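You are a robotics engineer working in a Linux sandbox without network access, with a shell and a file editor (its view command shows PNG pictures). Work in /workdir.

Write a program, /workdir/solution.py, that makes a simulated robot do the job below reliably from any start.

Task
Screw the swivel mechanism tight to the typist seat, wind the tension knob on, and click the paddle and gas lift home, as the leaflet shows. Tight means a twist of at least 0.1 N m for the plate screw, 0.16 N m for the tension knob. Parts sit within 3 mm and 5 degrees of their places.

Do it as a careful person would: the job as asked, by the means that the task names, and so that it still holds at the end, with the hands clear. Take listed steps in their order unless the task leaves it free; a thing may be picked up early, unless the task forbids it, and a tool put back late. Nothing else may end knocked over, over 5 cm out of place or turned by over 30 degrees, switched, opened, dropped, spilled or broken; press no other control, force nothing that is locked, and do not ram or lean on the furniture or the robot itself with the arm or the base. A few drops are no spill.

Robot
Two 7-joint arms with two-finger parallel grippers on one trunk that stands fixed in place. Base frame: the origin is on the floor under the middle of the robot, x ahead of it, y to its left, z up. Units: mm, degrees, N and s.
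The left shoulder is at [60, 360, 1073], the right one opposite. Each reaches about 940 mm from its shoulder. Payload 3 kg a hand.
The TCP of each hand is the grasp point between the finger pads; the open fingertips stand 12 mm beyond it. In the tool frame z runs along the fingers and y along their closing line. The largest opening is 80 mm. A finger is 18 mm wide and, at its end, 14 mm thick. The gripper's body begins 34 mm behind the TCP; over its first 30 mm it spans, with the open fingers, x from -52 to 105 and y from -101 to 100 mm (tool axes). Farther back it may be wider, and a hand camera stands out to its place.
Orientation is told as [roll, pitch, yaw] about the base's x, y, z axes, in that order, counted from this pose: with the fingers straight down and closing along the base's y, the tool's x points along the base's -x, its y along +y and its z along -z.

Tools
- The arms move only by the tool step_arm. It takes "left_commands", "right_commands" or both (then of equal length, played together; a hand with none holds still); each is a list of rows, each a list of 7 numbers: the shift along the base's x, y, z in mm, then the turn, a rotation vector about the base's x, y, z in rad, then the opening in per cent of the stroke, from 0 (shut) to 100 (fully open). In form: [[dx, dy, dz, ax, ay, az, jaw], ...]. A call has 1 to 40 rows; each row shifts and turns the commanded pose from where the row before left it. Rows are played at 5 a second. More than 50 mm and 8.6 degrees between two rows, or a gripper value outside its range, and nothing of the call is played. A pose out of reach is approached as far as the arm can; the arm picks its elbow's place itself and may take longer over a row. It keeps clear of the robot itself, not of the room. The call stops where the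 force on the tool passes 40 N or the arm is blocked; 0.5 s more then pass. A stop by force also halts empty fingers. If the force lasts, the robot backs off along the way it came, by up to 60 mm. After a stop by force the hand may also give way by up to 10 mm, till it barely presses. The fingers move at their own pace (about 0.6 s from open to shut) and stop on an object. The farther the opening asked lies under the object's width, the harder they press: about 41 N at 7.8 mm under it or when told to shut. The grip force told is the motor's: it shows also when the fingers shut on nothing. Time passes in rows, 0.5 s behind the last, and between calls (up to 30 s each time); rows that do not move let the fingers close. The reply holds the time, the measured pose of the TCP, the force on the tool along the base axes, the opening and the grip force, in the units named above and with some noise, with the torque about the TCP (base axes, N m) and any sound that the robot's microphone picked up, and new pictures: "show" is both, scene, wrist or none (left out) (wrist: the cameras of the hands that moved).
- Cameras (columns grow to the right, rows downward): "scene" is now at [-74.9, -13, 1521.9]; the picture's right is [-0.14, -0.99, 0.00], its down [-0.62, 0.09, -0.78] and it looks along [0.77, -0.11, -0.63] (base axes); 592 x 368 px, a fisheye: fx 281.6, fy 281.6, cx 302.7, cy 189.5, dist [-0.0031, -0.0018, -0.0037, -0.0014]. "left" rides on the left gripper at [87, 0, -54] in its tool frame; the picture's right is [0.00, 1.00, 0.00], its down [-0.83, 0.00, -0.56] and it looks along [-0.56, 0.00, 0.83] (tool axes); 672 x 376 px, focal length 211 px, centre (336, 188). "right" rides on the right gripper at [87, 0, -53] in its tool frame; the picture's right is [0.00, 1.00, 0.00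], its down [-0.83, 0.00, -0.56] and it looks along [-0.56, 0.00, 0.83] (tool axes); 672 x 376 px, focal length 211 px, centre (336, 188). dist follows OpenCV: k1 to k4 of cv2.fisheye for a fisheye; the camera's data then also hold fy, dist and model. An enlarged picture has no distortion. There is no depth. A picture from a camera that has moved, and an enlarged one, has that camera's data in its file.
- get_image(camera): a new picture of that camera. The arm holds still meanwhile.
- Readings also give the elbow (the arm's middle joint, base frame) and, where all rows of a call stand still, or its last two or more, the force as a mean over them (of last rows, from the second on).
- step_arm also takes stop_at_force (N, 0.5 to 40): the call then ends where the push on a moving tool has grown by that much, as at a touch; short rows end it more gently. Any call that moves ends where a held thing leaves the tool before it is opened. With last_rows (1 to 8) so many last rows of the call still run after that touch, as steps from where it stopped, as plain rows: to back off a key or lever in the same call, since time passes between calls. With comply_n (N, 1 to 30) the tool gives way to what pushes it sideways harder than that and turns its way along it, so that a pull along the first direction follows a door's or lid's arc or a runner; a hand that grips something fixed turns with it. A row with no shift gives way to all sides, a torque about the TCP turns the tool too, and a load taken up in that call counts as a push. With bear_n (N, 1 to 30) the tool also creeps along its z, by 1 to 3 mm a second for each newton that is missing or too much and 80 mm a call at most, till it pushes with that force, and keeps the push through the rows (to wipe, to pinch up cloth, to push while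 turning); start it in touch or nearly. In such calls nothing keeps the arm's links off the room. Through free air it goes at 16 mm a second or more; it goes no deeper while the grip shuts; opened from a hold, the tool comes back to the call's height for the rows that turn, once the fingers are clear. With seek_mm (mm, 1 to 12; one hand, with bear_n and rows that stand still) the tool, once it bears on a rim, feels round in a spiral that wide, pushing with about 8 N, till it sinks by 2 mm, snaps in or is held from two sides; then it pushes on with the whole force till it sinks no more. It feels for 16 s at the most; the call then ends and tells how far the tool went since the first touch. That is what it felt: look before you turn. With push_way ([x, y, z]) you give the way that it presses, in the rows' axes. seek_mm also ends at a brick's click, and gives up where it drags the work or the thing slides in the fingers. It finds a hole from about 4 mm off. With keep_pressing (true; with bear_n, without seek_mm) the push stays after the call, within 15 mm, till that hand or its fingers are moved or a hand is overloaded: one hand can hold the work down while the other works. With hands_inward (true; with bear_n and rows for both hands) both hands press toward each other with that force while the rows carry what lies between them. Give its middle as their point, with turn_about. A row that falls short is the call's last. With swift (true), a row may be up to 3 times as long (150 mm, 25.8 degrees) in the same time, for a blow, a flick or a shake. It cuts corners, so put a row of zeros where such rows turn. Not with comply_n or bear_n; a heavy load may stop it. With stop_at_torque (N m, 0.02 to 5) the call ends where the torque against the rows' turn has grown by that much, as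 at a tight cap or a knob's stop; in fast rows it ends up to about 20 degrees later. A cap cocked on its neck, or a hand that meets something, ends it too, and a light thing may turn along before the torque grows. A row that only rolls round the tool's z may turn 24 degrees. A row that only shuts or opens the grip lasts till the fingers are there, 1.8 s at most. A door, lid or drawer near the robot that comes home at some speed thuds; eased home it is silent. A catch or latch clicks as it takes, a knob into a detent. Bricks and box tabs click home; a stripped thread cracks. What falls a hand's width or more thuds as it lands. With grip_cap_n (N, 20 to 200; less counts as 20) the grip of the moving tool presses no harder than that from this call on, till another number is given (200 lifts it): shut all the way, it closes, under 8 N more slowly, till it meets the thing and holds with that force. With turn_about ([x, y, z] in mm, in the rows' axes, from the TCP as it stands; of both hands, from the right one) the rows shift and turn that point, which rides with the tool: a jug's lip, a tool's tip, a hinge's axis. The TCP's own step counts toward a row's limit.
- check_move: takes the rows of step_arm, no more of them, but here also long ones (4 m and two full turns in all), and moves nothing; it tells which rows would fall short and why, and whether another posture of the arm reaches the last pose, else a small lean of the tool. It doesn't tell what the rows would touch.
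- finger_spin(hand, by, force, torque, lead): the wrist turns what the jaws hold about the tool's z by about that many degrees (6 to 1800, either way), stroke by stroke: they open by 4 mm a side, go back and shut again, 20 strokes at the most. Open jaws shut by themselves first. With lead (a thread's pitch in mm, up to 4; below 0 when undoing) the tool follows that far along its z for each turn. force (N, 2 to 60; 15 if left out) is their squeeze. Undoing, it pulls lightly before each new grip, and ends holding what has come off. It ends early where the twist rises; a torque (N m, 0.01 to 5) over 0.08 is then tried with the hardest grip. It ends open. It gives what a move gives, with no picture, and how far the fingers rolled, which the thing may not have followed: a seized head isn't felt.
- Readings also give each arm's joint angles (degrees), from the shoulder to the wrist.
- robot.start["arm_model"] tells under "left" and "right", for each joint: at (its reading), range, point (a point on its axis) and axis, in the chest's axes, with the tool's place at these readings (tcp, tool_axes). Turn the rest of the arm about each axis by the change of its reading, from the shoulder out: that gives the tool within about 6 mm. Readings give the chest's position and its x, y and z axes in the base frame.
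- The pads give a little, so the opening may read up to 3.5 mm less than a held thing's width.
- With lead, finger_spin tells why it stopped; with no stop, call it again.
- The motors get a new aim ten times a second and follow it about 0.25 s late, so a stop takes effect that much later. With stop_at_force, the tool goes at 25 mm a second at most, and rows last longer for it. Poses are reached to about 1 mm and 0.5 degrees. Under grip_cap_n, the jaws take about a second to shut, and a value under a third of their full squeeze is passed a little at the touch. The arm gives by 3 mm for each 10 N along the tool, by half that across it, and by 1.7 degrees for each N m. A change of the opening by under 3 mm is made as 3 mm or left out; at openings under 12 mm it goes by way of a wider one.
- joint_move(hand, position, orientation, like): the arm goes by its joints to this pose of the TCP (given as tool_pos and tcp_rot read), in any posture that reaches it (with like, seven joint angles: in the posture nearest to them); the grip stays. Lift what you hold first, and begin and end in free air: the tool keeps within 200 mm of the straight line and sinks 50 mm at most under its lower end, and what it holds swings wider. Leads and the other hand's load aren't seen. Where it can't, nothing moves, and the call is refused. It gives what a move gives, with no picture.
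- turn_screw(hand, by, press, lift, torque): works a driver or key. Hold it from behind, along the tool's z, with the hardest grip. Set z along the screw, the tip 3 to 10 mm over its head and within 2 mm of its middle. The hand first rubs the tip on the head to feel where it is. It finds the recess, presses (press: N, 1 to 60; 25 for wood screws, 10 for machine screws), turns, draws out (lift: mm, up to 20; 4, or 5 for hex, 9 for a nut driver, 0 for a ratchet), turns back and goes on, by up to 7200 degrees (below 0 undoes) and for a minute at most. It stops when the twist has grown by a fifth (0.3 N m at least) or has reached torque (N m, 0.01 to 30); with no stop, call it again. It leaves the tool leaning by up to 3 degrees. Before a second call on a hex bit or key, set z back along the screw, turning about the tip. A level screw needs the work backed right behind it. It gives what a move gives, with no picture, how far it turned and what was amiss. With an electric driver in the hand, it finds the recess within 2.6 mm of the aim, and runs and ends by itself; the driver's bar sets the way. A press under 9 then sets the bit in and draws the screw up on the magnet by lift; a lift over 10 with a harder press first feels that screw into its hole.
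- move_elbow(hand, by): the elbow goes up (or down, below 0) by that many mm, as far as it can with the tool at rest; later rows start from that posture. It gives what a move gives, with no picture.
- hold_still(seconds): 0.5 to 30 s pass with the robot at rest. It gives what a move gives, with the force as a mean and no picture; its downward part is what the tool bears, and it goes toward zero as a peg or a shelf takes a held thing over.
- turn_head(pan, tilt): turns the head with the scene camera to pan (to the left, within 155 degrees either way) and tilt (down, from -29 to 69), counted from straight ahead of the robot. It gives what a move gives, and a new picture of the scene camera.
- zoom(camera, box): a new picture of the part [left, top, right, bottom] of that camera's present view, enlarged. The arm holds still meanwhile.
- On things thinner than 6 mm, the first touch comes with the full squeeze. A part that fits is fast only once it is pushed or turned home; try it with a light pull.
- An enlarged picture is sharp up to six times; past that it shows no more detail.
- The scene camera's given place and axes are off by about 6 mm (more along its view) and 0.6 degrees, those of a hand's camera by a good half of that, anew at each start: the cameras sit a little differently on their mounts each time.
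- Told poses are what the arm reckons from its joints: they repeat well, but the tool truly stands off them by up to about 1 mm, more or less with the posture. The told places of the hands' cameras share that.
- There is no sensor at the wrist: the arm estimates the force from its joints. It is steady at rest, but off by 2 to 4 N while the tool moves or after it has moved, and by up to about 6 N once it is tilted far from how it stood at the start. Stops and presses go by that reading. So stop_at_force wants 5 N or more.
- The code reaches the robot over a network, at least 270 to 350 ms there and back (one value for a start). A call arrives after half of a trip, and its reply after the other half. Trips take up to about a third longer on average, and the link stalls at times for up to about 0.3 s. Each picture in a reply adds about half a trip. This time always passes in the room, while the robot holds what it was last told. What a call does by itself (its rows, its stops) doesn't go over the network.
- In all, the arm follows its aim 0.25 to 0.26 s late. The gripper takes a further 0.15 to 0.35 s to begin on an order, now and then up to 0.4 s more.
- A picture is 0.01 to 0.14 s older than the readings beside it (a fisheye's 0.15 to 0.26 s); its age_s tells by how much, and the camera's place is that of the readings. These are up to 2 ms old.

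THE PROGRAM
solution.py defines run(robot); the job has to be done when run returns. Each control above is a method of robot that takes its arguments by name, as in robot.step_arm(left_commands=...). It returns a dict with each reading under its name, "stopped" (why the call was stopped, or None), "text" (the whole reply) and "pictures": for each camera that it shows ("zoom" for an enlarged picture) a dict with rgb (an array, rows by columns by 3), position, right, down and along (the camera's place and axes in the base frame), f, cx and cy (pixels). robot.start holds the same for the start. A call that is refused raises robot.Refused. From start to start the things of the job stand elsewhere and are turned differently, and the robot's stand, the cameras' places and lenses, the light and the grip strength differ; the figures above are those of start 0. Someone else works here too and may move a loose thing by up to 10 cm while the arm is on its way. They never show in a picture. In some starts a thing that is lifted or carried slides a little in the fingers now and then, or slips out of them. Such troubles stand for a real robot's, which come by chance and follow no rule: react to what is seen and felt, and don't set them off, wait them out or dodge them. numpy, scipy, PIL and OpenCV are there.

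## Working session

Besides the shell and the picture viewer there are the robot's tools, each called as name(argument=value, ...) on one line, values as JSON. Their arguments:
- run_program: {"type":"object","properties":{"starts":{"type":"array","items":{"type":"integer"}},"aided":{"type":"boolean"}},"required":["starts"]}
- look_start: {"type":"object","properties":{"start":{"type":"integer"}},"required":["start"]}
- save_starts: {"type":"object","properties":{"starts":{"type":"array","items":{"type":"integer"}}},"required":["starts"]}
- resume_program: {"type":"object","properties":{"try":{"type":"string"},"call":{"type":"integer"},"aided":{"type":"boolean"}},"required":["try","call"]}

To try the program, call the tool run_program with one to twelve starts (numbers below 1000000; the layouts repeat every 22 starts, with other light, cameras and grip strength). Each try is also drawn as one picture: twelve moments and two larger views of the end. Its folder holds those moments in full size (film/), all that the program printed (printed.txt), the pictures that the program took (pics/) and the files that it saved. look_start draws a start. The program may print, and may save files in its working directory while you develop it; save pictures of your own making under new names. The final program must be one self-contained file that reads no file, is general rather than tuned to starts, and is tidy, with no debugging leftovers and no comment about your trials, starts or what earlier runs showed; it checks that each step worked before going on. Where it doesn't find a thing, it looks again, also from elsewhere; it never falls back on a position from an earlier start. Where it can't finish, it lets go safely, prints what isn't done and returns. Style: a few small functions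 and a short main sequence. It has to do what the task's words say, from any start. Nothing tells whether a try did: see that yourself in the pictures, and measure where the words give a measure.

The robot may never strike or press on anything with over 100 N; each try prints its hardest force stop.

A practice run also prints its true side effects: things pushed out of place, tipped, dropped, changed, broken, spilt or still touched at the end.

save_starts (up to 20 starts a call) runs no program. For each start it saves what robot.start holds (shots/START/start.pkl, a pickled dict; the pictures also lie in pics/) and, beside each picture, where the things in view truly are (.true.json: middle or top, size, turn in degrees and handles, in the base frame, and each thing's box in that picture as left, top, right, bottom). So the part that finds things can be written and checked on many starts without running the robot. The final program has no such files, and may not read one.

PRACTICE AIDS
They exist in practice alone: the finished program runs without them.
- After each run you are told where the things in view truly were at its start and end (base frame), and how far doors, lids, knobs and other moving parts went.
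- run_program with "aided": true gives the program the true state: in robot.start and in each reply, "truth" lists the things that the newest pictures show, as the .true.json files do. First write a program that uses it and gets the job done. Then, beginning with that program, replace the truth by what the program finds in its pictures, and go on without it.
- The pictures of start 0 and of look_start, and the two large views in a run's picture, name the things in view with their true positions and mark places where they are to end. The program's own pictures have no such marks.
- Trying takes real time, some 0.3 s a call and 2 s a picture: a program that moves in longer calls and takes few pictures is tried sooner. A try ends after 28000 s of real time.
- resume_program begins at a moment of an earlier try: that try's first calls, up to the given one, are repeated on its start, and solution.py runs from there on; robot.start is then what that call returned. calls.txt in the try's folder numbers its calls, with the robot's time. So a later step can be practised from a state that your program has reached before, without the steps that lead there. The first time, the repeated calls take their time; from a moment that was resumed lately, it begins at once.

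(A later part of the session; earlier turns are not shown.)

run_program(starts=[12,13,14,15,16,17,18,19,20,21], aided=false)

```text
start 12: the program ran to its end; ended at 2095 s after 699 calls; force stops 1, the hardest at 40 N; side effects: none; picture: runs/050_start12/film.png
truly, at the start (base frame, mm): typist seat middle [748.0, -83.0, 767.0], turned -90.0 degrees; swivel mechanism middle [682.0, 265.0, 770.0], turned -30.0 degrees; plate screw middle [535.0, -287.0, 744.0], turned 142.0 degrees; plate screw middle [716.0, -479.0, 744.0], turned -72.0 degrees; plate screw middle [739.0, -308.0, 744.0], turned -10.0 degrees; plate screw middle [551.0, -111.0, 744.0], turned -91.0 degrees; tension knob middle [860.0, 351.0, 754.0], turned 41.0 degrees; lever paddle middle [910.0, 248.0, 750.0], turned -107.0 degrees; short gas lift middle [659.0, -373.0, 764.0], turned -95.0 degrees; electric cross screwdriver middle [805.0, -363.0, 899.0], turned -90.0 degrees; way bar (green end pushed in: it drives in; red: o middle [800.0, -363.0, 848.0], slid to 5.0 (shut -5.0, open 5.0); cross screwdriver middle [805.0, -448.0, 841.0], turned -90.0 degrees; electric cross screwdriver shaft middle [806.0, -363.0, 795.0], turned to -0.0 degrees (shut 0.0, open 360.0); fibre washer middle [701.0, 440.0, 757.0], turned -90.0 degrees
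truly, at the end (base frame, mm): typist seat middle [650.0, -33.0, 767.0], turned -96.0 degrees; swivel mechanism middle [648.0, -56.0, 825.0], turned -97.0 degrees; plate screw middle [586.0, -82.0, 793.0], turned 110.0 degrees; plate screw middle [700.0, -108.0, 793.0], turned 158.0 degrees; plate screw middle [598.0, 29.0, 793.0], turned -24.0 degrees; plate screw middle [715.0, 31.0, 793.0], turned -60.0 degrees; tension knob middle [609.0, -27.0, 855.0], turned 6.0 degrees; lever paddle middle [631.0, -187.0, 831.0], turned -96.0 degrees; short gas lift middle [659.0, -373.0, 764.0], turned -96.0 degrees; stool castor middle [597.0, 537.0, 782.0], turned -90.0 degrees
truly, parts that move: way bar (green end pushed in: it drives in; red: o slides from -5 (shut) to 5 (open) mm: 5 at the start, 5 to 5 on the way, 5 at the end; electric cross screwdriver shaft turns from 0 (shut) to 360 (open) degrees: -0 at the start, -7875.3 to -0 on the way, -7875.3 at the end
ight gas lift # 651
 dragged [ 641.3 -373.3  764.9] 179.9820802278107 []
 inspect 654 gas lift True [ 641.6 -373.4  764.9] y-179.9 []
 carried False right gas lift # 654
 dragged [ 641.6 -373.4  764.9] -179.88709854404442 []
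 inspect 657 gas lift True [ 641.5 -373.4  764.9] y-179.9 []
 carried False right gas lift # 657
 dragged [ 641.5 -373.4  764.9] -179.88080101040703 []
TROUBLE # 658 fetch < sink_lift < fit_lift
fit_lift: no hand finds a way to bring the gas lift to its place
 RECOVERED # 660
 inspect 662 mechanism True [651.3 -32.6 794.9] y-96.5 []
seat right [651.2 -32.7 794.9] y-95.8 []
 inspect 664 gas lift True [ 641.6 -373.1  764.9] y-180.0 []
 carried False right gas lift # 664
 dragged [ 641.6 -373.1  764.9] -179.98200098149934 []
 inspect 667 gas lift True [ 641.8 -373.4  764.9] y-179.7 []
 carried False right gas lift # 667
 dragged [ 641.8 -373.4  764.9] -179.6922295636746 []
 inspect 670 gas lift True [ 641.8 -373.4  764.9] y-179.8 []
 carried False right gas lift # 670
 dragged [ 641.8 -373.4  764.9] -179.7650094188885 []
 inspect 673 gas lift True [ 641.7 -373.3  764.9] y-179.6 []
 carried False right gas lift # 673
 dragged [ 641.7 -373.3  764.9] -179.61917676745844 []
 inspect 676 gas lift True [ 641.6 -373.7  764.9] y-179.7 []
 carried False right gas lift # 676
 dragged [ 641.6 -373.7  764.9] -179.69442546117668 []
TROUBLE # 677 fetch < sink_lift < fit_lift
fit_lift: no hand finds a way to bring the gas lift to its place
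 RECOVERED # 679
 inspect 681 mechanism True [651.5 -32.8 794.9] y-96.4 []
seat right [651.4 -33.  794.9] y-95.8 []
 inspect 683 gas lift True [ 641.7 -373.3  764.9] y-179.9 []
 carried False right gas lift # 683
 dragged [ 641.7 -373.3  764.9] -179.9168737952948 []
 inspect 686 gas lift True [ 640.9 -373.5  764.9] y-179.7 []
 carried False right gas lift # 686
 dragged [ 640.9 -373.5  764.9] -179.70914253273972 []
 inspect 689 gas lift True [ 640.8 -373.5  764.9] y-179.7 []
 carried False right gas lift # 689
 dragged [ 640.8 -373.5  764.9] -179.67950248428852 []
 inspect 692 gas lift True [ 640.7 -373.4  764.9] y-179.8 []
 carried False right gas lift # 692
 dragged [ 640.7 -373.4  764.9] -179.77182977291588 []
 inspect 695 gas lift True [ 640.7 -373.5  764.9] y-179.7 []
 carried False right gas lift # 695
 dragged [ 640.7 -373.5  764.9] -179.7347062884743 []
TROUBLE # 696 fetch < sink_lift < fit_lift
fit_lift: no hand finds a way to bring the gas lift to its place
 RECOVERED # 698
Not done: click the gas lift home

start 13: the program ran to its end; ended at 689 s after 269 calls; force stops 1, the hardest at 40 N; side effects: none; picture: runs/050_start13/film.png
truly, at the start (base frame, mm): typist seat middle [770.0, 95.0, 767.0], turned -88.0 degrees; swivel mechanism middle [673.0, 412.0, 770.0], turned -8.0 degrees; plate screw middle [697.0, -178.0, 744.0], turned 160.0 degrees; plate screw middle [735.0, -229.0, 744.0], turned -35.0 degrees; plate screw middle [568.0, -39.0, 744.0], turned -123.0 degrees; plate screw middle [739.0, -110.0, 744.0], turned 168.0 degrees; tension knob middle [910.0, 342.0, 754.0], turned 143.0 degrees; lever paddle middle [931.0, 499.0, 750.0], turned -148.0 degrees; short gas lift middle [552.0, -244.0, 766.0],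 turned -98.0 degrees; electric cross screwdriver middle [805.0, -163.0, 899.0], turned -90.0 degrees; cross screwdriver middle [805.0, -248.0, 841.0], turned -90.0 degrees; way bar (green end pushed in: it drives in; red: o middle [800.0, -163.0, 848.0], slid to 5.0 (shut -5.0, open 5.0); electric cross screwdriver shaft middle [806.0, -163.0, 795.0], turned to -0.0 degrees (shut 0.0, open 360.0)
truly, at the end (base frame, mm): typist seat middle [779.0, 147.0, 767.0], turned -92.0 degrees; swivel mechanism middle [674.0, 513.0, 770.0], turned -8.0 degrees; plate screw middle [657.0, 149.0, 799.0], turned 47.0 degrees; plate screw middle [658.0, 233.0, 799.0], turned -55.0 degrees; plate screw middle [657.0, 109.0, 799.0], turned -53.0 degrees; tension knob middle [910.0, 342.0, 754.0], turned 143.0 degrees; lever paddle middle [931.0, 499.0, 750.0], turned -148.0 degrees; short gas lift middle [552.0, -244.0, 766.0], turned -98.0 degrees
truly, parts that move: way bar (green end pushed in: it drives in; red: o slides from -5 (shut) to 5 (open) mm: 5 at the start, 5 to 5 on the way, 5 at the end; electric cross screwdriver shaft turns from 0 (shut) to 360 (open) degrees: -0 at the start, -0 to -0 on the way, -0 at the end
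 []
 carried False right screw # 174
 carried False left screw # 174
 carried False right screw # 174
 carried False left screw # 174
 inspect 176 mechanism True [649.  416.9 739.6] y-8.6 []
 take left mechanism [648.8 415.7 739.6] y-8.8 lean [0. 0.] cost -15.0 w 38.1 # 183
 carried True left mechanism # 189
 inspect 191 knob True [909.1 342.2 739.6] y-0.0 []
 carried False left knob # 191
TROUBLE # 191 set_aside < slide_seat < make_room < lay_ready < lay_screws
lay_screws: no free place for the knob
 RECOVERED # 193
seat right [778.2 148.  794.3] y-91.4 []
 inspect 200 screw False [ 744.6 -110.6  744.5] []
 inspect 204 screw True [693.3 -95.1 744.5] y-6.0 []
 take right screw [693.3 -95.3 744.5] y-6.9 lean [-4. -1.] cost 34.5 w 17.4 # 213
 carried True right screw # 219
 inspect 221 screw True [642.5  66.1 799.5] y177.3 []
CHECKPOINT lay_screws call 221 clock 549.5
seat left [779.  148.5 794.6] y-91.7 []
 inspect 226 knob True [908.9 343.  739.6] y-0.0 []
 carried False left knob # 226
TROUBLE # 226 set_aside < slide_seat < bring_seat_near
bring_seat_near: no free place for the knob
 RECOVERED # 228
seat left [778.8 148.4 794.6] y-91.7 []
 inspect 236 knob True [908.4 342.4 739.6] y-0.0 []
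 carried False left knob # 236
TROUBLE # 236 set_aside < slide_seat < bring_seat_near
bring_seat_near: no free place for the knob
 RECOVERED # 238
seat left [778.7 148.6 794.6] y-91.7 []
 inspect 244 knob True [908.8 342.  739.6] y0.0 []
 carried False left knob # 244
TROUBLE # 244 set_aside < slide_seat < bring_seat_near
bring_seat_near: no free place for the knob
 RECOVERED # 246
seat left [778.6 148.3 794.6] y-91.7 []
 inspect 250 knob True [909.1 341.6 739.6] y0.0 []
 carried False left knob # 250
TROUBLE # 250 set_aside < slide_seat < bring_seat_near
bring_seat_near: no free place for the knob
 RECOVERED # 252
seat left [779.  148.5 794.6] y-91.7 []
 inspect 258 knob True [909.5 342.9 739.6] y0.0 []
 carried False left knob # 258
TROUBLE # 258 set_aside < slide_seat < bring_seat_near
bring_seat_near: no free place for the knob
 RECOVERED # 260
seat left [779.  148.6 794.6] y-91.7 []
 inspect 266 knob True [908.9 341.9 739.6] y0.0 []
 carried False left knob # 266
TROUBLE # 266 set_aside < slide_seat < bring_seat_near
bring_seat_near: no free place for the knob
 RECOVERED # 268
Not done: draw the seat near; set the mechanism on the seat; stand the screws in their holes; drive the screws tight; wind the tension knob on; click the paddle home; click the gas lift home

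start 14: the program ran to its end; ended at 522 s after 211 calls; force stops 0; side effects: none; picture: runs/050_start14/film.png
truly, at the start (base frame, mm): typist seat middle [771.0, 41.0, 767.0], turned -85.0 degrees; swivel mechanism middle [704.0, 390.0, 770.0], turned -130.0 degrees; plate screw middle [604.0, -226.0, 744.0], turned -16.0 degrees; plate screw middle [688.0, -224.0, 744.0], turned 137.0 degrees; plate screw middle [557.0, -231.0, 744.0], turned 102.0 degrees; plate screw middle [689.0, -294.0, 744.0], turned -159.0 degrees; tension knob middle [935.0, 274.0, 754.0], turned -11.0 degrees; lever paddle middle [887.0, 412.0, 750.0], turned -120.0 degrees; short gas lift middle [573.0, -348.0, 765.0], turned -43.0 degrees; electric cross screwdriver middle [805.0, -213.0, 899.0], turned -90.0 degrees; cross screwdriver middle [805.0, -298.0, 841.0], turned -90.0 degrees; way bar (green end pushed in: it drives in; red: o middle [800.0, -213.0, 848.0], slid to 5.0 (shut -5.0, open 5.0); electric cross screwdriver shaft middle [806.0, -213.0, 795.0], turned to -0.0 degrees (shut 0.0, open 360.0)
truly, at the end (base frame, mm): typist seat middle [771.0, 41.0, 767.0], turned -85.0 degrees; swivel mechanism middle [704.0, 390.0, 770.0], turned -130.0 degrees; plate screw middle [647.0, 30.0, 799.0], turned 55.0 degrees; plate screw middle [641.0, 72.0, 799.0], turned -123.0 degrees; plate screw middle [648.0, -11.0, 799.0], turned 55.0 degrees; plate screw middle [640.0, 114.0, 799.0], turned 59.0 degrees; tension knob middle [935.0, 274.0, 754.0], turned -11.0 degrees; lever paddle middle [887.0, 412.0, 750.0], turned -120.0 degrees; short gas lift middle [573.0, -348.0, 765.0], turned -43.0 degrees
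truly, parts that move: way bar (green end pushed in: it drives in; red: o slides from -5 (shut) to 5 (open) mm: 5 at the start, 5 to 5 on the way, 5 at the end; electric cross screwdriver shaft turns from 0 (shut) to 360 (open) degrees: -0 at the start, -0 to -0 on the way, -0 at the end
 41.9 795. ] y-84.8 []
 inspect 76 screw True [ 598.2 -224.1  745.2] y164.1 []
 inspect 81 screw True [ 598.4 -224.   745.2] y164.4 []
 take right screw [ 598.4 -224.   745.2] y164.4 lean [-0.  0.] cost 25.0 w 9.6 # 87
 carried True right screw # 93
 inspect 95 screw True [641.4  33.6 800.2] y124.6 []
 take right screw [641.1  33.8 800.2] y124.8 lean [0. 0.] cost 0.0 w 9.9 # 103
 carried True right screw # 109
 inspect 111 screw True [641.5  30.5 800.2] y-177.0 []
 inspect 113 screw True [ 553.1 -234.9  745.2] y-130.2 []
 take right screw [ 553.7 -234.3  745.2] y-129.7 lean [ 14. -14.] cost 5.0 w 9.6 # 121
 carried True right screw # 132
 inspect 134 screw True [642.6 -10.8 800.2] y-176.0 []
 inspect 136 screw True [ 687.9 -229.5  745.2] y-94.7 []
 carried False right screw # 136
 carried False left screw # 136
 carried False right screw # 136
 carried False left screw # 136
   feel drag # 139 True [0.5 0.2 5.1] [0.1 0.2 2.5]
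 inspect 144 screw True [ 702.9 -239.1  745.2] y-177.0 []
 take right screw [ 702.8 -239.1  745.2] y-178.5 lean [-0.  0.] cost 0.0 w 9.9 # 152
 carried True right screw # 160
 inspect 162 screw True [634.5  72.  800.2] y-174.4 []
 inspect 164 screw True [ 694.5 -296.1  745.2] y-31.0 []
 take right screw [ 694.9 -296.1  745.2] y-30.3 lean [1. 5.] cost 5.6 w 9.6 # 172
 carried True right screw # 179
 inspect 181 screw True [634.4 114.1 800.2] y-172.3 []
CHECKPOINT lay_screws call 181 clock 425.0
seat left [772.2  40.3 794.8] y-84.4 []
TROUBLE # 186 slide_seat < bring_seat_near
bring_seat_near: the seat could not be moved
 RECOVERED # 188
seat left [771.7  39.7 794.8] y-84.5 []
TROUBLE # 190 slide_seat < bring_seat_near
bring_seat_near: the seat could not be moved
 RECOVERED # 192
seat left [771.5  39.7 794.8] y-84.5 []
TROUBLE # 196 slide_seat < bring_seat_near
bring_seat_near: the seat could not be moved
 RECOVERED # 198
seat left [771.7  40.  794.8] y-84.5 []
TROUBLE # 200 slide_seat < bring_seat_near
bring_seat_near: the seat could not be moved
 RECOVERED # 202
seat left [771.6  39.6 794.8] y-84.5 []
TROUBLE # 204 slide_seat < bring_seat_near
bring_seat_near: the seat could not be moved
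 RECOVERED # 206
seat left [771.6  39.8 794.8] y-84.5 []
TROUBLE # 208 slide_seat < bring_seat_near
bring_seat_near: the seat could not be moved
 RECOVERED # 210
Not done: draw the seat near; set the mechanism on the seat; stand the screws in their holes; drive the screws tight; wind the tension knob on; click the paddle home; click the gas lift home

start 15: the program ran to its end; ended at 1909 s after 696 calls; force stops 0; side effects: none; picture: runs/050_start15/film.png
truly, at the start (base frame, mm): typist seat middle [717.0, 42.0, 767.0], turned -84.0 degrees; swivel mechanism middle [644.0, 353.0, 770.0], turned -8.0 degrees; plate screw middle [530.0, -259.0, 744.0], turned 179.0 degrees; plate screw middle [542.0, -314.0, 744.0], turned -169.0 degrees; plate screw middle [551.0, -400.0, 744.0], turned -138.0 degrees; plate screw middle [618.0, -189.0, 744.0], turned 16.0 degrees; tension knob middle [805.0, 411.0, 754.0], turned 175.0 degrees; lever paddle middle [933.0, 376.0, 750.0], turned 94.0 degrees; short gas lift middle [632.0, -392.0, 837.0], turned 30.0 degrees; cross screwdriver middle [805.0, -348.0, 841.0], turned -90.0 degrees; electric cross screwdriver middle [805.0, -263.0, 899.0], turned -90.0 degrees; way bar (green end pushed in: it drives in; red: o middle [800.0, -263.0, 848.0], slid to 5.0 (shut -5.0, open 5.0); electric cross screwdriver shaft middle [806.0, -263.0, 795.0], turned to -0.0 degrees (shut 0.0, open 360.0)
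truly, at the end (base frame, mm): typist seat middle [654.0, 44.0, 767.0], turned -86.0 degrees; swivel mechanism middle [656.0, 20.0, 825.0], turned -86.0 degrees; plate screw middle [600.0, -15.0, 793.0], turned 120.0 degrees; plate screw middle [592.0, 96.0, 793.0], turned 48.0 degrees; plate screw middle [707.0, 118.0, 793.0], turned 3.0 degrees; tension knob middle [612.0, 42.0, 856.0], turned 108.0 degrees; lever paddle middle [664.0, -111.0, 831.0], turned -84.0 degrees; short gas lift middle [681.0, 46.0, 923.0], turned 60.0 degrees
truly, parts that move: way bar (green end pushed in: it drives in; red: o slides from -5 (shut) to 5 (open) mm: 5 at the start, 5 to 5 on the way, 5 at the end; electric cross screwdriver shaft turns from 0 (shut) to 360 (open) degrees: -0 at the start, -19281.6 to -0 on the way, -19281.6 at the end
  shape circle 589 [ 0.2 -0.8  0. ] [0.91, 0.29]
   feel mate # 598 True [-0.2 -0.2  9.9] [0.9 0.4 2.2]
  mate knob # 598 [-0.2 -0.2 -5.1]
   #599 finger_spin > fingers rolled: 1020.0 | strokes: 7
   #600 finger_spin > fingers rolled: 900.0 | strokes: 6
   #601 finger_spin > fingers rolled: 234.0 | strokes: 4 | stopped: the twist at the wrist rose to the torque asked for
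   feel touch_top # 605 True [-0.7 -0.  15.4] [0.3 0.6 5. ]
  top knob left 0.4 []
CHECKPOINT wind_knob call 608 clock 1674.2
 inspect 610 mechanism True [653.9  46.1 795. ] y-86.1 []
seat left [654.1  46.3 795. ] y-85.9 []
 inspect 612 paddle True [935.  346.6 740. ] y4.8 []
 inspect 614 paddle True [935.1 346.9 740. ] y4.6 []
 take left paddle [935.5 346.2 740. ] y3.8 lean [  2. -35.] cost 24.7 w 21.1 # 621
 carried True left paddle # 632
 inspect 634 paddle True [894.1 347.3 740. ] y-39.9 []
 take left paddle [895.4 347.7 740. ] y-39.9 lean [ 19. -16.] cost 10.3 w 17.6 # 641
   shape tab 643 [-0.1  0.6  0. ] [0.8, 0.4]
   feel mate # 647 True [-0.   0.3 23.7] [ 1.1 -1.4  1.6]
   #648 step_arm > the left tool went since the first touch: [0.1, -3.0, -14.1] | stopped in row 8 (left hand): it sank and bears again, or is held from two sides; the commanded pose is now the measured one
   bear mate 8 [660.8 -81.4 839.8] [1.8 0.8 3.3]
  mate paddle # 649 [  0.3  -2.9 -15.2]
   bear fit_paddle 10 [661.3 -81.3 839.4] [-3.   1.5 10. ]
   feel touch_top # 656 True [ 0.5  1.3 15. ] [-3.  -0.1 -0.2]
  top paddle right 0.0 []
   bear press_home 15 [662.8 -79.1 854.7] [-2.7 -0.4 14.9]
   bear press_home 22 [662.8 -79.  854.7] [-5.9 -2.3 21. ]
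   #660 step_arm > heard: snap
   bear press_home 30 [662.3 -78.7 853.6] [-8.6 -3.6 30. ]
CHECKPOINT fit_paddle call 663 clock 1818.7
 inspect 665 mechanism True [654.6  45.4 794.5] y-85.9 []
seat right [654.8  45.6 794.5] y-85.7 []
 inspect 667 gas lift True [ 632.4 -392.4  855.5] y0.0 []
 take right gas lift [ 632.  -392.   855.5] y-0.0 lean [ 0. -0.] cost 0.0 w 46.2 # 674
   feel mate # 681 False [ 0.7  0.5 -0.6] [-0.2  0.3 -6.8]
  mate gas lift # 681 [  0.7   0.5 -18.6]
   bear sink_lift 10 [ 682.5   47.9 1004.6] [-2.1  0.2  4.2]
 sunk [682.2  47.6 942.8] []
   feel touch_top # 689 True [-0.6 -0.1 20.8] [0.5 0.  4.8]
  top gas lift left 5.8 []
   bear press_home 15 [ 682.4   46.7 1033.9] [ 0.7  0.8 15. ]
   #692 step_arm > heard: snap
   bear press_home 22 [ 682.3   46.6 1033.1] [-2.3  1.  21.8]
CHECKPOINT fit_lift call 695 clock 1903.5
The seat is assembled.

start 16: the program ran to its end; ended at 1925 s after 712 calls; force stops 3, the hardest at 40 N; side effects: none; picture: runs/050_start16/film.png
truly, at the start (base frame, mm): typist seat middle [761.0, 104.0, 767.0], turned -98.0 degrees; swivel mechanism middle [654.0, 452.0, 770.0], turned -121.0 degrees; plate screw middle [712.0, -247.0, 744.0], turned -139.0 degrees; plate screw middle [676.0, -238.0, 744.0], turned -130.0 degrees; plate screw middle [707.0, -194.0, 744.0], turned -65.0 degrees; plate screw middle [556.0, -179.0, 744.0], turned -133.0 degrees; tension knob middle [920.0, 391.0, 754.0], turned -5.0 degrees; lever paddle middle [863.0, 502.0, 750.0], turned 45.0 degrees; short gas lift middle [612.0, -313.0, 765.0], turned -13.0 degrees; electric cross screwdriver middle [805.0, -162.0, 899.0], turned -90.0 degrees; cross screwdriver middle [805.0, -247.0, 841.0], turned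 -90.0 degrees; way bar (green end pushed in: it drives in; red: o middle [800.0, -162.0, 848.0], slid to 5.0 (shut -5.0, open 5.0)
truly, at the end (base frame, mm): typist seat middle [652.0, 84.0, 767.0], turned -95.0 degrees; swivel mechanism middle [650.0, 61.0, 825.0], turned -95.0 degrees; plate screw middle [599.0, 145.0, 793.0], turned -29.0 degrees; plate screw middle [716.0, 149.0, 793.0], turned -39.0 degrees; plate screw middle [589.0, 33.0, 793.0], turned -27.0 degrees; plate screw middle [704.0, 9.0, 793.0], turned 39.0 degrees; tension knob middle [610.0, 89.0, 855.0], turned 51.0 degrees; lever paddle middle [636.0, -70.0, 831.0], turned -95.0 degrees; short gas lift middle [679.0, 82.0, 923.0], turned -121.0 degrees
truly, parts that move: way bar (green end pushed in: it drives in; red: o slides from -5 (shut) to 5 (open) mm: 5 at the start, 5 to 5 on the way, 5 at the end; electric cross screwdriver shaft turns from 0 (shut) to 360 (open) degrees: -0 at the start, -19438.8 to -0 on the way, -19438.7 at the end
 [653.6  86.2 795.3] y-95.1 []
seat right [653.7  85.7 795.3] y-95.1 []
 inspect 598 gas lift True [ 635.  -326.   765.3] y3.9 []
 inspect 603 gas lift True [ 634.4 -319.2  765.3] y-8.7 []
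TROUBLE # 603 take < pick < fetch < sink_lift < fit_lift
fit_lift: the gas lift is no longer where it was
 RECOVERED # 605
 inspect 607 mechanism True [652.9  85.9 795.3] y-95.1 []
seat right [653.   85.4 795.3] y-95.0 []
 inspect 609 gas lift True [ 635.3 -322.2  765.3] y-5.7 []
 take right gas lift [ 633.  -320.4  765.3] y-6.2 lean [ 8. -1.] cost 7.7 w 48.2 # 616
   feel mate # 626 True [ 0.2  0.5 18.4] [ 2.1 -6.  -6.3]
   #627 step_arm > the right tool went since the first touch: [5.7, -0.8, 0.0]
   bear mate 8 [684.4  81.8 983.8] [ 1.  -4.6 -2.8]
   #629 step_arm > the right tool went since the first touch: [-0.2, -6.7, 0.3]
   bear mate 8 [685.   73.7 984.1] [ 3.9 -5.2 -3.1]
  mate gas lift # 630 [ 5.6 -7.4  0.4]
TROUBLE # 630 mate < mate < sink_lift < fit_lift
fit_lift: the gas lift did not go into its place
 RECOVERED # 638
 inspect 640 mechanism True [653.5  86.4 795.3] y-95.1 []
seat right [653.6  85.8 795.3] y-95.0 []
 inspect 642 gas lift True [ 634.3 -325.9  765.3] y4.3 []
 take right gas lift [ 630.9 -318.   765.3] y-3.6 lean [ 8. -1.] cost 3.7 w 48.7 # 650
   feel mate # 661 True [ 0.3  0.  18.8] [ 2.  -6.5 -6.9]
   #662 step_arm > the right tool went since the first touch: [-2.4, -5.1, -0.8]
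   bear mate 8 [676.4  76.2 974.4] [ 2.2 -4.9 -2.2]
   #664 step_arm > the right tool went since the first touch: [-1.0, -5.3, 0.2]
   bear mate 8 [675.1  71.2 974.9] [ 3.7 -6.8 -0.6]
  mate gas lift # 665 [ -3.9 -10.6   0.2]
TROUBLE # 665 mate < mate < sink_lift < fit_lift
fit_lift: the gas lift did not go into its place
 RECOVERED # 674
 inspect 676 mechanism True [653.4  86.1 795.3] y-95.0 []
seat right [653.5  85.6 795.3] y-94.9 []
 inspect 678 gas lift True [ 634.1 -321.6  765.3] y-1.6 []
 take right gas lift [ 647.7 -322.2  765.3] y-2.6 lean [ 8. -0.] cost 2.5 w 47.6 # 685
   feel mate # 697 False [ 0.6 -0.8  0.5] [ 1.6 -3.7 -7.1]
  mate gas lift # 697 [  0.6  -0.8 -17.5]
   bear sink_lift 10 [678.8  80.6 963.4] [ 0.5 -4.2  3.3]
 sunk [680.8  83.1 953.7] []
   feel touch_top # 705 True [-0.   0.5  9.2] [-1.1 -1.3  1.5]
  top gas lift left -5.8 []
   bear press_home 15 [ 681.3   82.3 1033.4] [-2.  -1.2 15. ]
   #708 step_arm > heard: snap
   bear press_home 22 [ 681.1   83.2 1032.2] [-6.   0.6 22. ]
CHECKPOINT fit_lift call 711 clock 1919.0
The seat is assembled.

start 17: the program ran to its end; ended at 1529 s after 569 calls; force stops 0; side effects: none; picture: runs/050_start17/film.png
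truly, at the start (base frame, mm): typist seat middle [759.0, -38.0, 767.0], turned -86.0 degrees; swivel mechanism middle [659.0, 249.0, 770.0], turned -5.0 degrees; plate screw middle [550.0, -44.0, 744.0], turned -108.0 degrees; plate screw middle [555.0, -132.0, 744.0], turned 179.0 degrees; plate screw middle [555.0, -90.0, 744.0], turned -113.0 degrees; plate screw middle [560.0, -437.0, 744.0], turned 120.0 degrees; tension knob middle [851.0, 215.0, 754.0], turned -180.0 degrees; lever paddle middle [869.0, 304.0, 750.0], turned -132.0 degrees; short gas lift middle [673.0, -465.0, 765.0], turned -117.0 degrees; electric cross screwdriver middle [805.0, -313.0, 899.0], turned -90.0 degrees; way bar (green end pushed in: it drives in; red: o middle [800.0, -313.0, 848.0], slid to 5.0 (shut -5.0, open 5.0); cross screwdriver middle [805.0, -398.0, 841.0], turned -90.0 degrees; electric cross screwdriver shaft middle [806.0, -313.0, 795.0], turned to -0.0 degrees (shut 0.0, open 360.0)
truly, at the end (base frame, mm): typist seat middle [656.0, -40.0, 767.0], turned -89.0 degrees; swivel mechanism middle [657.0, -62.0, 825.0], turned -90.0 degrees; plate screw middle [598.0, 16.0, 793.0], turned 1.0 degrees; plate screw middle [715.0, -109.0, 793.0], turned 153.0 degrees; plate screw middle [713.0, 31.0, 793.0], turned -43.0 degrees; tension knob middle [615.0, -39.0, 855.0], turned 111.0 degrees; lever paddle middle [656.0, -194.0, 831.0], turned -89.0 degrees; short gas lift middle [684.0, -38.0, 923.0], turned 165.0 degrees
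truly, parts that move: way bar (green end pushed in: it drives in; red: o slides from -5 (shut) to 5 (open) mm: 5 at the start, 5 to 5 on the way, 5 at the end; electric cross screwdriver shaft turns from 0 (shut) to 360 (open) degrees: -0 at the start, -19458.2 to -0 on the way, -19458.2 at the end
# 445
 carried True left knob # 456
 inspect 458 knob True [811.  197.9 739.4] y-45.0 []
 take left knob [810.5 197.8 739.4] y-45.0 lean [0. 0.] cost 0.0 w 39.8 # 465
   shape circle 467 [0.1 2.1 0. ] [0.91, 0.23]
   feel mate # 476 True [-0.3 -0.1  9.6] [ 1.2 -0.4 -2.5]
  mate knob # 476 [-0.3 -0.1 -5.4]
   #477 finger_spin > fingers rolled: 1030.0 | strokes: 7
   #478 finger_spin > fingers rolled: 890.0 | strokes: 6
   #479 finger_spin > fingers rolled: 234.0 | strokes: 4 | stopped: the twist at the wrist rose to the torque asked for
   feel touch_top # 484 True [ 0.  -0.9 15.4] [ 0.  -0.6  0.7]
  top knob right 0.4 []
CHECKPOINT wind_knob call 487 clock 1320.7
 inspect 489 mechanism True [656.7 -38.9 794.8] y-89.4 []
seat right [656.6 -39.1 794.8] y-88.9 []
 inspect 492 paddle True [888.4 327.9 739.4] y138.2 []
 inspect 494 paddle True [888.5 327.6 739.4] y137.8 []
 take left paddle [889.4 327.7 739.4] y137.6 lean [ 18. -17.] cost 10.3 w 17.9 # 501
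 carried True left paddle # 507
 inspect 509 paddle True [846.3 327.  739.4] y138.6 []
 take left paddle [846.8 326.7 739.4] y138.7 lean [ 0. -0.] cost 2.0 w 17.9 # 516
   shape tab 518 [-1.2  2.   0. ] [0.75, 0.46]
   feel mate # 520 True [ 0.2 -0.7 17.5] [-0.3  0.5 -1.1]
  mate paddle # 520 [ 0.2 -0.7 -7.5]
   bear fit_paddle 10 [ 655.  -162.3  836. ] [-1.2 -1.7  9.6]
   feel touch_top # 527 True [ 0.6  1.2 15.8] [ 0.5 -1.   1. ]
  top paddle right 0.8 []
   bear press_home 15 [ 655.6 -161.   854.4] [-2.4 -2.7 13.7]
   bear press_home 22 [ 655.6 -161.   854.2] [-5.7 -3.8 21.3]
   #531 step_arm > heard: snap
   bear press_home 30 [ 655.4 -161.2  853.5] [-12.1  -5.7  30.9]
CHECKPOINT fit_paddle call 534 clock 1438.2
 inspect 536 mechanism True [656.8 -38.8 794.8] y-89.5 []
seat right [656.8 -39.  794.8] y-88.9 []
 inspect 538 gas lift True [ 664.4 -482.   764.8] y-116.9 []
 take right gas lift [ 664.  -482.8  764.8] y-116.7 lean [0. 0.] cost 0.0 w 48.4 # 546
   feel mate # 554 False [ 0.2 -0.7 -0.6] [ 1.3  1.6 -8.1]
  mate gas lift # 554 [  0.2  -0.7 -18.6]
   bear sink_lift 10 [685.2 -38.7 950.3] [-0.5 -0.1  3.6]
 sunk [683.7 -39.1 943.4] []
   feel touch_top # 561 True [ 1.   0.8 19.9] [ 0.5 -0.8  0.6]
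  top gas lift right 4.9 []
   bear press_home 15 [ 684.8  -38.1 1033.6] [ 0.5 -1.2 13.7]
   bear press_home 22 [ 685.6  -37.8 1033.4] [ 0.3 -1.2 21.7]
   #565 step_arm > heard: snap
   bear press_home 30 [ 684.9  -37.9 1032.3] [-3.2 -3.3 31. ]
CHECKPOINT fit_lift call 568 clock 1523.1
The seat is assembled.

start 18: the program ran to its end; ended at 722 s after 219 calls; force stops 0; side effects: none; picture: runs/050_start18/film.png
truly, at the start (base frame, mm): typist seat middle [719.0, -34.0, 767.0], turned -89.0 degrees; swivel mechanism middle [660.0, 297.0, 770.0], turned 131.0 degrees; plate screw middle [694.0, -457.0, 744.0], turned -81.0 degrees; plate screw middle [537.0, -383.0, 744.0], turned -179.0 degrees; plate screw middle [640.0, -309.0, 744.0], turned 117.0 degrees; plate screw middle [601.0, -449.0, 744.0], turned 104.0 degrees; tension knob middle [828.0, 203.0, 754.0], turned -16.0 degrees; lever paddle middle [876.0, 318.0, 750.0], turned 81.0 degrees; short gas lift middle [734.0, -313.0, 765.0], turned -100.0 degrees; electric cross screwdriver middle [805.0, -313.0, 899.0], turned -90.0 degrees; way bar (green end pushed in: it drives in; red: o middle [800.0, -313.0, 848.0], slid to 5.0 (shut -5.0, open 5.0); cross screwdriver middle [805.0, -398.0, 841.0], turned -90.0 degrees; electric cross screwdriver shaft middle [806.0, -313.0, 795.0], turned to -0.0 degrees (shut 0.0, open 360.0)
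truly, at the end (base frame, mm): typist seat middle [719.0, -34.0, 767.0], turned -89.0 degrees; swivel mechanism middle [660.0, 297.0, 770.0], turned 131.0 degrees; plate screw middle [694.0, -457.0, 744.0], turned -81.0 degrees; plate screw middle [537.0, -383.0, 744.0], turned -179.0 degrees; plate screw middle [640.0, -309.0, 744.0], turned 117.0 degrees; plate screw middle [601.0, -449.0, 744.0], turned 104.0 degrees; tension knob middle [828.0, 203.0, 754.0], turned -16.0 degrees; lever paddle middle [876.0, 318.0, 750.0], turned 81.0 degrees; short gas lift middle [734.0, -313.0, 765.0], turned -100.0 degrees
truly, parts that move: way bar (green end pushed in: it drives in; red: o slides from -5 (shut) to 5 (open) mm: 5 at the start, 5 to 5 on the way, 5 at the end; electric cross screwdriver shaft turns from 0 (shut) to 360 (open) degrees: -0 at the start, -0 to -0 on the way, -0 at the end
 left screw # 174
 inspect 177 gas lift True [ 730.2 -330.7  764.2] y-100.3 []
 carried False right gas lift # 177
 inspect 179 gas lift True [ 730.1 -331.1  764.2] y-100.3 []
 carried False right gas lift # 179
 dragged [ 730.1 -331.1  764.2] -100.3028878505863 []
 inspect 182 gas lift True [ 730.  -330.9  764.2] y-100.3 []
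 carried False right gas lift # 182
 dragged [ 730.  -330.9  764.2] -100.3409997870888 []
 inspect 185 gas lift True [ 730.  -331.   764.2] y-100.5 []
 carried False right gas lift # 185
 dragged [ 730.  -331.   764.2] -100.45044192781194 []
 inspect 188 gas lift True [ 730.2 -330.7  764.2] y-100.4 []
 carried False right gas lift # 188
 dragged [ 730.2 -330.7  764.2] -100.3655364009439 []
 inspect 191 gas lift True [ 730.2 -330.8  764.2] y-100.3 []
 carried False right gas lift # 191
 dragged [ 730.2 -330.8  764.2] -100.31378675304067 []
TROUBLE # 192 fetch < sink_lift < set_aside < make_room < lay_ready < lay_screws
lay_screws: no hand finds a way to bring the gas lift to its place
 RECOVERED # 194
seat right [718.5 -33.4 794.2] y-88.8 []
 inspect 198 screw True [ 641.8 -314.9  744.4] y-62.2 []
 carried False right screw # 198
 carried False left screw # 198
 carried False right screw # 198
 carried False left screw # 198
 inspect 201 gas lift True [ 729.9 -330.4  764.2] y-100.4 []
 carried False right gas lift # 201
 inspect 203 gas lift True [ 730.2 -330.4  764.2] y-100.3 []
 carried False right gas lift # 203
 dragged [ 730.2 -330.4  764.2] -100.32646629658421 []
 inspect 206 gas lift True [ 730.2 -330.5  764.2] y-100.3 []
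 carried False right gas lift # 206
 dragged [ 730.2 -330.5  764.2] -100.30023643156265 []
 inspect 209 gas lift True [ 730.1 -330.6  764.2] y-100.3 []
 carried False right gas lift # 209
 dragged [ 730.1 -330.6  764.2] -100.27366674346396 []
 inspect 212 gas lift True [ 730.1 -330.6  764.2] y-100.3 []
 carried False right gas lift # 212
 dragged [ 730.1 -330.6  764.2] -100.32158168692034 []
 inspect 215 gas lift True [ 730.2 -330.6  764.2] y-100.3 []
 carried False right gas lift # 215
 dragged [ 730.2 -330.6  764.2] -100.29382403369304 []
TROUBLE # 216 fetch < sink_lift < set_aside < make_room < lay_ready < lay_screws
lay_screws: no hand finds a way to bring the gas lift to its place
 RECOVERED # 218
Not done: lay the screws ready; draw the seat near; set the mechanism on the seat; stand the screws in their holes; drive the screws tight; wind the tension knob on; click the paddle home; click the gas lift home

start 19: the program ran to its end; ended at 1693 s after 610 calls; force stops 0; side effects: none; picture: runs/050_start19/film.png
truly, at the start (base frame, mm): typist seat middle [759.0, -38.0, 767.0], turned -89.0 degrees; swivel mechanism middle [615.0, 284.0, 770.0], turned -106.0 degrees; plate screw middle [570.0, 18.0, 744.0], turned -89.0 degrees; plate screw middle [570.0, -246.0, 744.0], turned -171.0 degrees; plate screw middle [548.0, -341.0, 744.0], turned 110.0 degrees; tension knob middle [833.0, 391.0, 754.0], turned -86.0 degrees; lever paddle middle [853.0, 245.0, 750.0], turned 29.0 degrees; short gas lift middle [726.0, -360.0, 765.0], turned 82.0 degrees; electric cross screwdriver middle [805.0, -312.0, 899.0], turned -90.0 degrees; way bar (green end pushed in: it drives in; red: o middle [800.0, -312.0, 848.0], slid to 5.0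 (shut -5.0, open 5.0); cross screwdriver middle [805.0, -397.0, 841.0], turned -90.0 degrees
truly, at the end (base frame, mm): typist seat middle [653.0, -38.0, 767.0], turned -90.0 degrees; swivel mechanism middle [653.0, -60.0, 825.0], turned -90.0 degrees; plate screw middle [711.0, 33.0, 793.0], turned -56.0 degrees; plate screw middle [595.0, -93.0, 793.0], turned 153.0 degrees; plate screw middle [595.0, 19.0, 793.0], turned 34.0 degrees; tension knob middle [611.0, -36.0, 855.0], turned -34.0 degrees; lever paddle middle [650.0, -192.0, 831.0], turned -90.0 degrees; short gas lift middle [680.0, -36.0, 923.0], turned -101.0 degrees
truly, parts that move: way bar (green end pushed in: it drives in; red: o slides from -5 (shut) to 5 (open) mm: 5 at the start, 5 to 5 on the way, 5 at the end; electric cross screwdriver shaft turns from 0 (shut) to 360 (open) degrees: -0 at the start, -7868.9 to -0 on the way, -7868.9 at the end
.3 -0.3  2.4]
  mate knob # 514 [-0.2 -0.1 -2.4]
   #515 finger_spin > fingers rolled: 1120.0 | strokes: 7
   #516 finger_spin > fingers rolled: 900.0 | strokes: 6
   #517 finger_spin > fingers rolled: 312.0 | strokes: 4 | stopped: the twist at the wrist rose to the torque asked for
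   feel touch_top # 522 True [ 1.2  1.9 15.3] [-0.7  0.2  0.6]
  top knob right 0.3 []
CHECKPOINT wind_knob call 525 clock 1455.2
 inspect 527 mechanism True [652.4 -36.2 794.9] y-90.3 []
seat right [652.4 -36.2 794.9] y-90.3 []
 inspect 530 paddle True [825.8 229.4 740. ] y-61.2 []
 inspect 532 paddle True [825.9 229.4 740. ] y-61.0 []
 take left paddle [826.4 228.7 740. ] y-61.0 lean [0. 0.] cost 2.0 w 17.3 # 539
   shape tab 541 [ 1.1 -0.6  0. ] [0.58, 0.42]
   feel mate # 547 True [-0.4 -0.  21.9] [ 2.6 -2.7  2.1]
   #548 step_arm > the left tool went since the first touch: [-0.1, 0.4, -12.4] | stopped in row 8 (left hand): it sank and bears again, or is held from two sides; the commanded pose is now the measured one
   bear mate 8 [ 650.5 -161.   836.9] [ 3.  -1.7  1.8]
  mate paddle # 549 [ -0.5   0.3 -15.7]
   bear fit_paddle 10 [ 650.7 -161.4  836.8] [-1.2  2.7  9.5]
   #555 joint_move > 
   feel touch_top # 557 True [ 0.2  0.  15.2] [-0.5 -2.3  0.7]
  top paddle right 0.2 []
   bear press_home 15 [ 650.8 -161.2  854.7] [-5.9 -4.7 15.2]
   bear press_home 22 [ 650.9 -161.   854.6] [-8.  -3.8 20.9]
   #561 step_arm > heard: snap
   bear press_home 30 [ 650.7 -161.   853.7] [-12.1  -7.3  29.8]
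CHECKPOINT fit_paddle call 564 clock 1563.3
 inspect 566 mechanism True [653.1 -36.7 794.9] y-90.6 []
seat right [653.1 -36.7 794.9] y-90.6 []
 inspect 568 gas lift True [ 728.3 -342.3  764.9] y82.0 []
 carried False right gas lift # 568
 dragged [ 703.1 -415.9  771. ] 62.00000533379895 []
 inspect 579 gas lift True [ 704.1 -416.8  764.9] y61.9 []
 inspect 584 gas lift True [ 704.3 -416.7  764.9] y61.9 []
 take right gas lift [ 704.3 -416.7  764.9] y61.9 lean [ -8. -14.] cost 6.5 w 48.2 # 590
   feel mate # 596 False [-0.7 -0.3 -0.3] [-1.  -1.6 -5.3]
  mate gas lift # 596 [ -0.7  -0.3 -18.3]
   bear sink_lift 10 [676.4 -42.7 947.8] [-1.6 -1.4  3.3]
 sunk [679.8 -36.7 945.1] []
   feel touch_top # 603 True [ 0.9  0.7 18.1] [-0.5 -1.3  1.3]
  top gas lift right 3.1 []
   bear press_home 15 [ 680.8  -35.6 1033.5] [-1.4 -1.1 15.3]
   #606 step_arm > heard: snap
   bear press_home 22 [ 680.5  -35.9 1032.6] [-4.9 -5.5 21.9]
CHECKPOINT fit_lift call 609 clock 1686.4
The seat is assembled.

start 20: the program ran to its end; ended at 754 s after 256 calls; force stops 0; side effects: none; picture: runs/050_start20/film.png
truly, at the start (base frame, mm): typist seat middle [731.0, 109.0, 767.0], turned -90.0 degrees; swivel mechanism middle [704.0, 431.0, 770.0], turned -83.0 degrees; plate screw middle [722.0, -92.0, 744.0], turned 139.0 degrees; plate screw middle [626.0, -96.0, 744.0], turned -132.0 degrees; plate screw middle [538.0, -11.0, 744.0], turned -79.0 degrees; tension knob middle [933.0, 302.0, 754.0], turned 99.0 degrees; lever paddle middle [921.0, 447.0, 750.0], turned 86.0 degrees; short gas lift middle [684.0, -237.0, 767.0], turned -72.0 degrees; electric cross screwdriver middle [805.0, -163.0, 899.0], turned -90.0 degrees; cross screwdriver middle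 [805.0, -248.0, 841.0], turned -90.0 degrees; way bar (green end pushed in: it drives in; red: o middle [800.0, -163.0, 848.0], slid to 5.0 (shut -5.0, open 5.0); electric cross screwdriver shaft middle [806.0, -163.0, 795.0], turned to -0.0 degrees (shut 0.0, open 360.0)
truly, at the end (base frame, mm): typist seat middle [740.0, 159.0, 767.0], turned -93.0 degrees; swivel mechanism middle [724.0, 498.0, 770.0], turned 7.0 degrees; plate screw middle [613.0, 83.0, 799.0], turned 128.0 degrees; plate screw middle [619.0, 166.0, 799.0], turned -61.0 degrees; plate screw middle [623.0, 248.0, 799.0], turned -59.0 degrees; tension knob middle [933.0, 302.0, 754.0], turned 99.0 degrees; lever paddle middle [921.0, 447.0, 750.0], turned 86.0 degrees; short gas lift middle [684.0, -237.0, 767.0], turned -72.0 degrees
truly, parts that move: way bar (green end pushed in: it drives in; red: o slides from -5 (shut) to 5 (open) mm: 5 at the start, 5 to 5 on the way, 5 at the end; electric cross screwdriver shaft turns from 0 (shut) to 360 (open) degrees: -0 at the start, -0 to -0 on the way, -0 at the end
ft mechanism [701.2 456.5 740.1] y-83.3 lean [ 0. -0.] cost -10.6 w 36.6 # 182
 carried True left mechanism # 195
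seat left [740.6 160.8 795.1] y-93.3 []
 carried False right screw # 208
 carried False left screw # 208
 carried False right screw # 208
 carried False left screw # 208
 inspect 210 knob True [933.1 304.2 740.1] y-0.0 []
 carried False left knob # 210
TROUBLE # 210 set_aside < slide_seat < make_room < lay_ready < lay_screws
lay_screws: no free place for the knob
 RECOVERED # 212
seat right [740.3 159.2 794.7] y-93.5 []
 inspect 217 screw True [ 684.7 -175.   744.9] y-112.4 []
 carried False right screw # 217
 carried False left screw # 217
 carried False right screw # 217
 carried False left screw # 217
 inspect 220 knob True [933.1 304.2 740.1] y-0.0 []
 carried False left knob # 220
TROUBLE # 220 set_aside < slide_seat < make_room < lay_ready < lay_screws
lay_screws: no free place for the knob
 RECOVERED # 222
seat right [740.1 159.2 794.7] y-93.5 []
 inspect 227 screw True [ 684.8 -174.9  744.9] y-112.3 []
 carried False right screw # 227
 carried False left screw # 227
 carried False right screw # 227
 carried False left screw # 227
   #229 joint_move > 
 inspect 231 knob True [933.1 304.3 740.1] y-0.0 []
 carried False left knob # 231
TROUBLE # 231 set_aside < slide_seat < make_room < lay_ready < lay_screws
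lay_screws: no free place for the knob
 RECOVERED # 233
seat right [739.9 159.7 794.7] y-93.5 []
 inspect 240 screw True [ 684.6 -174.5  744.9] y-112.9 []
 carried False right screw # 240
 carried False left screw # 240
 carried False right screw # 240
 carried False left screw # 240
 inspect 243 knob True [932.8 304.1 740.1] y-0.0 []
 carried False left knob # 243
TROUBLE # 243 set_aside < slide_seat < make_room < lay_ready < lay_screws
lay_screws: no free place for the knob
 RECOVERED # 245
seat right [740.1 159.4 794.7] y-93.5 []
 inspect 250 screw True [ 684.8 -174.1  744.9] y-112.7 []
 carried False right screw # 250
 carried False left screw # 250
 carried False right screw # 250
 carried False left screw # 250
 inspect 253 knob True [933.7 303.1 740.1] y-0.0 []
 carried False left knob # 253
TROUBLE # 253 set_aside < slide_seat < make_room < lay_ready < lay_screws
lay_screws: no free place for the knob
 RECOVERED # 255
Not done: lay the screws ready; draw the seat near; set the mechanism on the seat; stand the screws in their holes; drive the screws tight; wind the tension knob on; click the paddle home; click the gas lift home

start 21: the program ran to its end; ended at 982 s after 316 calls; force stops 0; side effects: none; picture: runs/050_start21/film.png
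truly, at the start (base frame, mm): typist seat middle [775.0, -25.0, 767.0], turned -88.0 degrees; swivel mechanism middle [684.0, 344.0, 770.0], turned -83.0 degrees; plate screw middle [564.0, -27.0, 744.0], turned -163.0 degrees; plate screw middle [571.0, -394.0, 744.0], turned -170.0 degrees; plate screw middle [557.0, 75.0, 744.0], turned -116.0 degrees; plate screw middle [570.0, -79.0, 744.0], turned 150.0 degrees; tension knob middle [817.0, 380.0, 754.0], turned -115.0 degrees; lever paddle middle [855.0, 270.0, 750.0], turned 12.0 degrees; short gas lift middle [689.0, -303.0, 767.0], turned -102.0 degrees; electric cross screwdriver middle [805.0, -262.0, 899.0], turned -90.0 degrees; way bar (green end pushed in: it drives in; red: o middle [800.0, -262.0, 848.0], slid to 5.0 (shut -5.0, open 5.0); cross screwdriver middle [805.0, -347.0, 841.0], turned -90.0 degrees; electric cross screwdriver shaft middle [806.0, -262.0, 795.0], turned to -0.0 degrees (shut 0.0, open 360.0)
truly, at the end (base frame, mm): typist seat middle [775.0, -25.0, 767.0], turned -88.0 degrees; swivel mechanism middle [684.0, 344.0, 770.0], turned -83.0 degrees; plate screw middle [654.0, -113.0, 799.0], turned 56.0 degrees; plate screw middle [650.0, -28.0, 799.0], turned -47.0 degrees; plate screw middle [654.0, 56.0, 799.0], turned -49.0 degrees; plate screw middle [652.0, -70.0, 799.0], turned -50.0 degrees; tension knob middle [817.0, 380.0, 754.0], turned -115.0 degrees; lever paddle middle [855.0, 270.0, 750.0], turned 12.0 degrees; short gas lift middle [689.0, -303.0, 767.0], turned -102.0 degrees
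truly, parts that move: way bar (green end pushed in: it drives in; red: o slides from -5 (shut) to 5 (open) mm: 5 at the start, 5 to 5 on the way, 5 at the end; electric cross screwdriver shaft turns from 0 (shut) to 360 (open) degrees: -0 at the start, -0 to -0 on the way, -0 at the end
 -102.59286081132528 []
TROUBLE # 269 fetch < sink_lift < set_aside < slide_seat < bring_seat_near
bring_seat_near: no hand finds a way to bring the gas lift to its place
 RECOVERED # 271
seat right [776.1 -25.4 795.1] y-88.4 []
 inspect 275 gas lift True [ 685.9 -321.9  765.1] y-102.6 []
 carried False right gas lift # 275
 inspect 277 gas lift True [ 685.7 -322.7  765.1] y-102.6 []
 carried False right gas lift # 277
 dragged [ 685.7 -322.7  765.1] -102.57505274261037 []
 inspect 280 gas lift True [ 686.  -322.7  765.1] y-102.5 []
 carried False right gas lift # 280
 dragged [ 686.  -322.7  765.1] -102.53607015896101 []
 inspect 283 gas lift True [ 686.  -322.8  765.1] y-102.5 []
 carried False right gas lift # 283
 dragged [ 686.  -322.8  765.1] -102.49638650180695 []
 inspect 286 gas lift True [ 685.7 -322.2  765.1] y-103.0 []
 carried False right gas lift # 286
 dragged [ 685.7 -322.2  765.1] -102.9834773558333 []
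 inspect 289 gas lift True [ 685.5 -322.8  765.1] y-102.6 []
 carried False right gas lift # 289
 dragged [ 685.5 -322.8  765.1] -102.6312284708714 []
TROUBLE # 290 fetch < sink_lift < set_aside < slide_seat < bring_seat_near
bring_seat_near: no hand finds a way to bring the gas lift to its place
 RECOVERED # 292
seat right [776.1 -25.8 795.1] y-88.5 []
 inspect 298 gas lift True [ 686.  -322.3  765.1] y-102.5 []
 carried False right gas lift # 298
 inspect 300 gas lift True [ 685.9 -321.9  765.1] y-102.4 []
 carried False right gas lift # 300
 dragged [ 685.9 -321.9  765.1] -102.3912252205523 []
 inspect 303 gas lift True [ 685.8 -322.3  765.1] y-102.5 []
 carried False right gas lift # 303
 dragged [ 685.8 -322.3  765.1] -102.48483792917838 []
 inspect 306 gas lift True [ 685.6 -322.4  765.1] y-102.6 []
 carried False right gas lift # 306
 dragged [ 685.6 -322.4  765.1] -102.62165944869052 []
 inspect 309 gas lift True [ 685.6 -322.3  765.1] y-102.6 []
 carried False right gas lift # 309
 dragged [ 685.6 -322.3  765.1] -102.64741554588635 []
 inspect 312 gas lift True [ 685.8 -322.7  765.1] y-102.5 []
 carried False right gas lift # 312
 dragged [ 685.8 -322.7  765.1] -102.52086854296303 []
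TROUBLE # 313 fetch < sink_lift < set_aside < slide_seat < bring_seat_near
bring_seat_near: no hand finds a way to bring the gas lift to its place
 RECOVERED # 315
Not done: draw the seat near; set the mechanism on the seat; stand the screws in their holes; drive the screws tight; wind the tension knob on; click the paddle home; click the gas lift home
```

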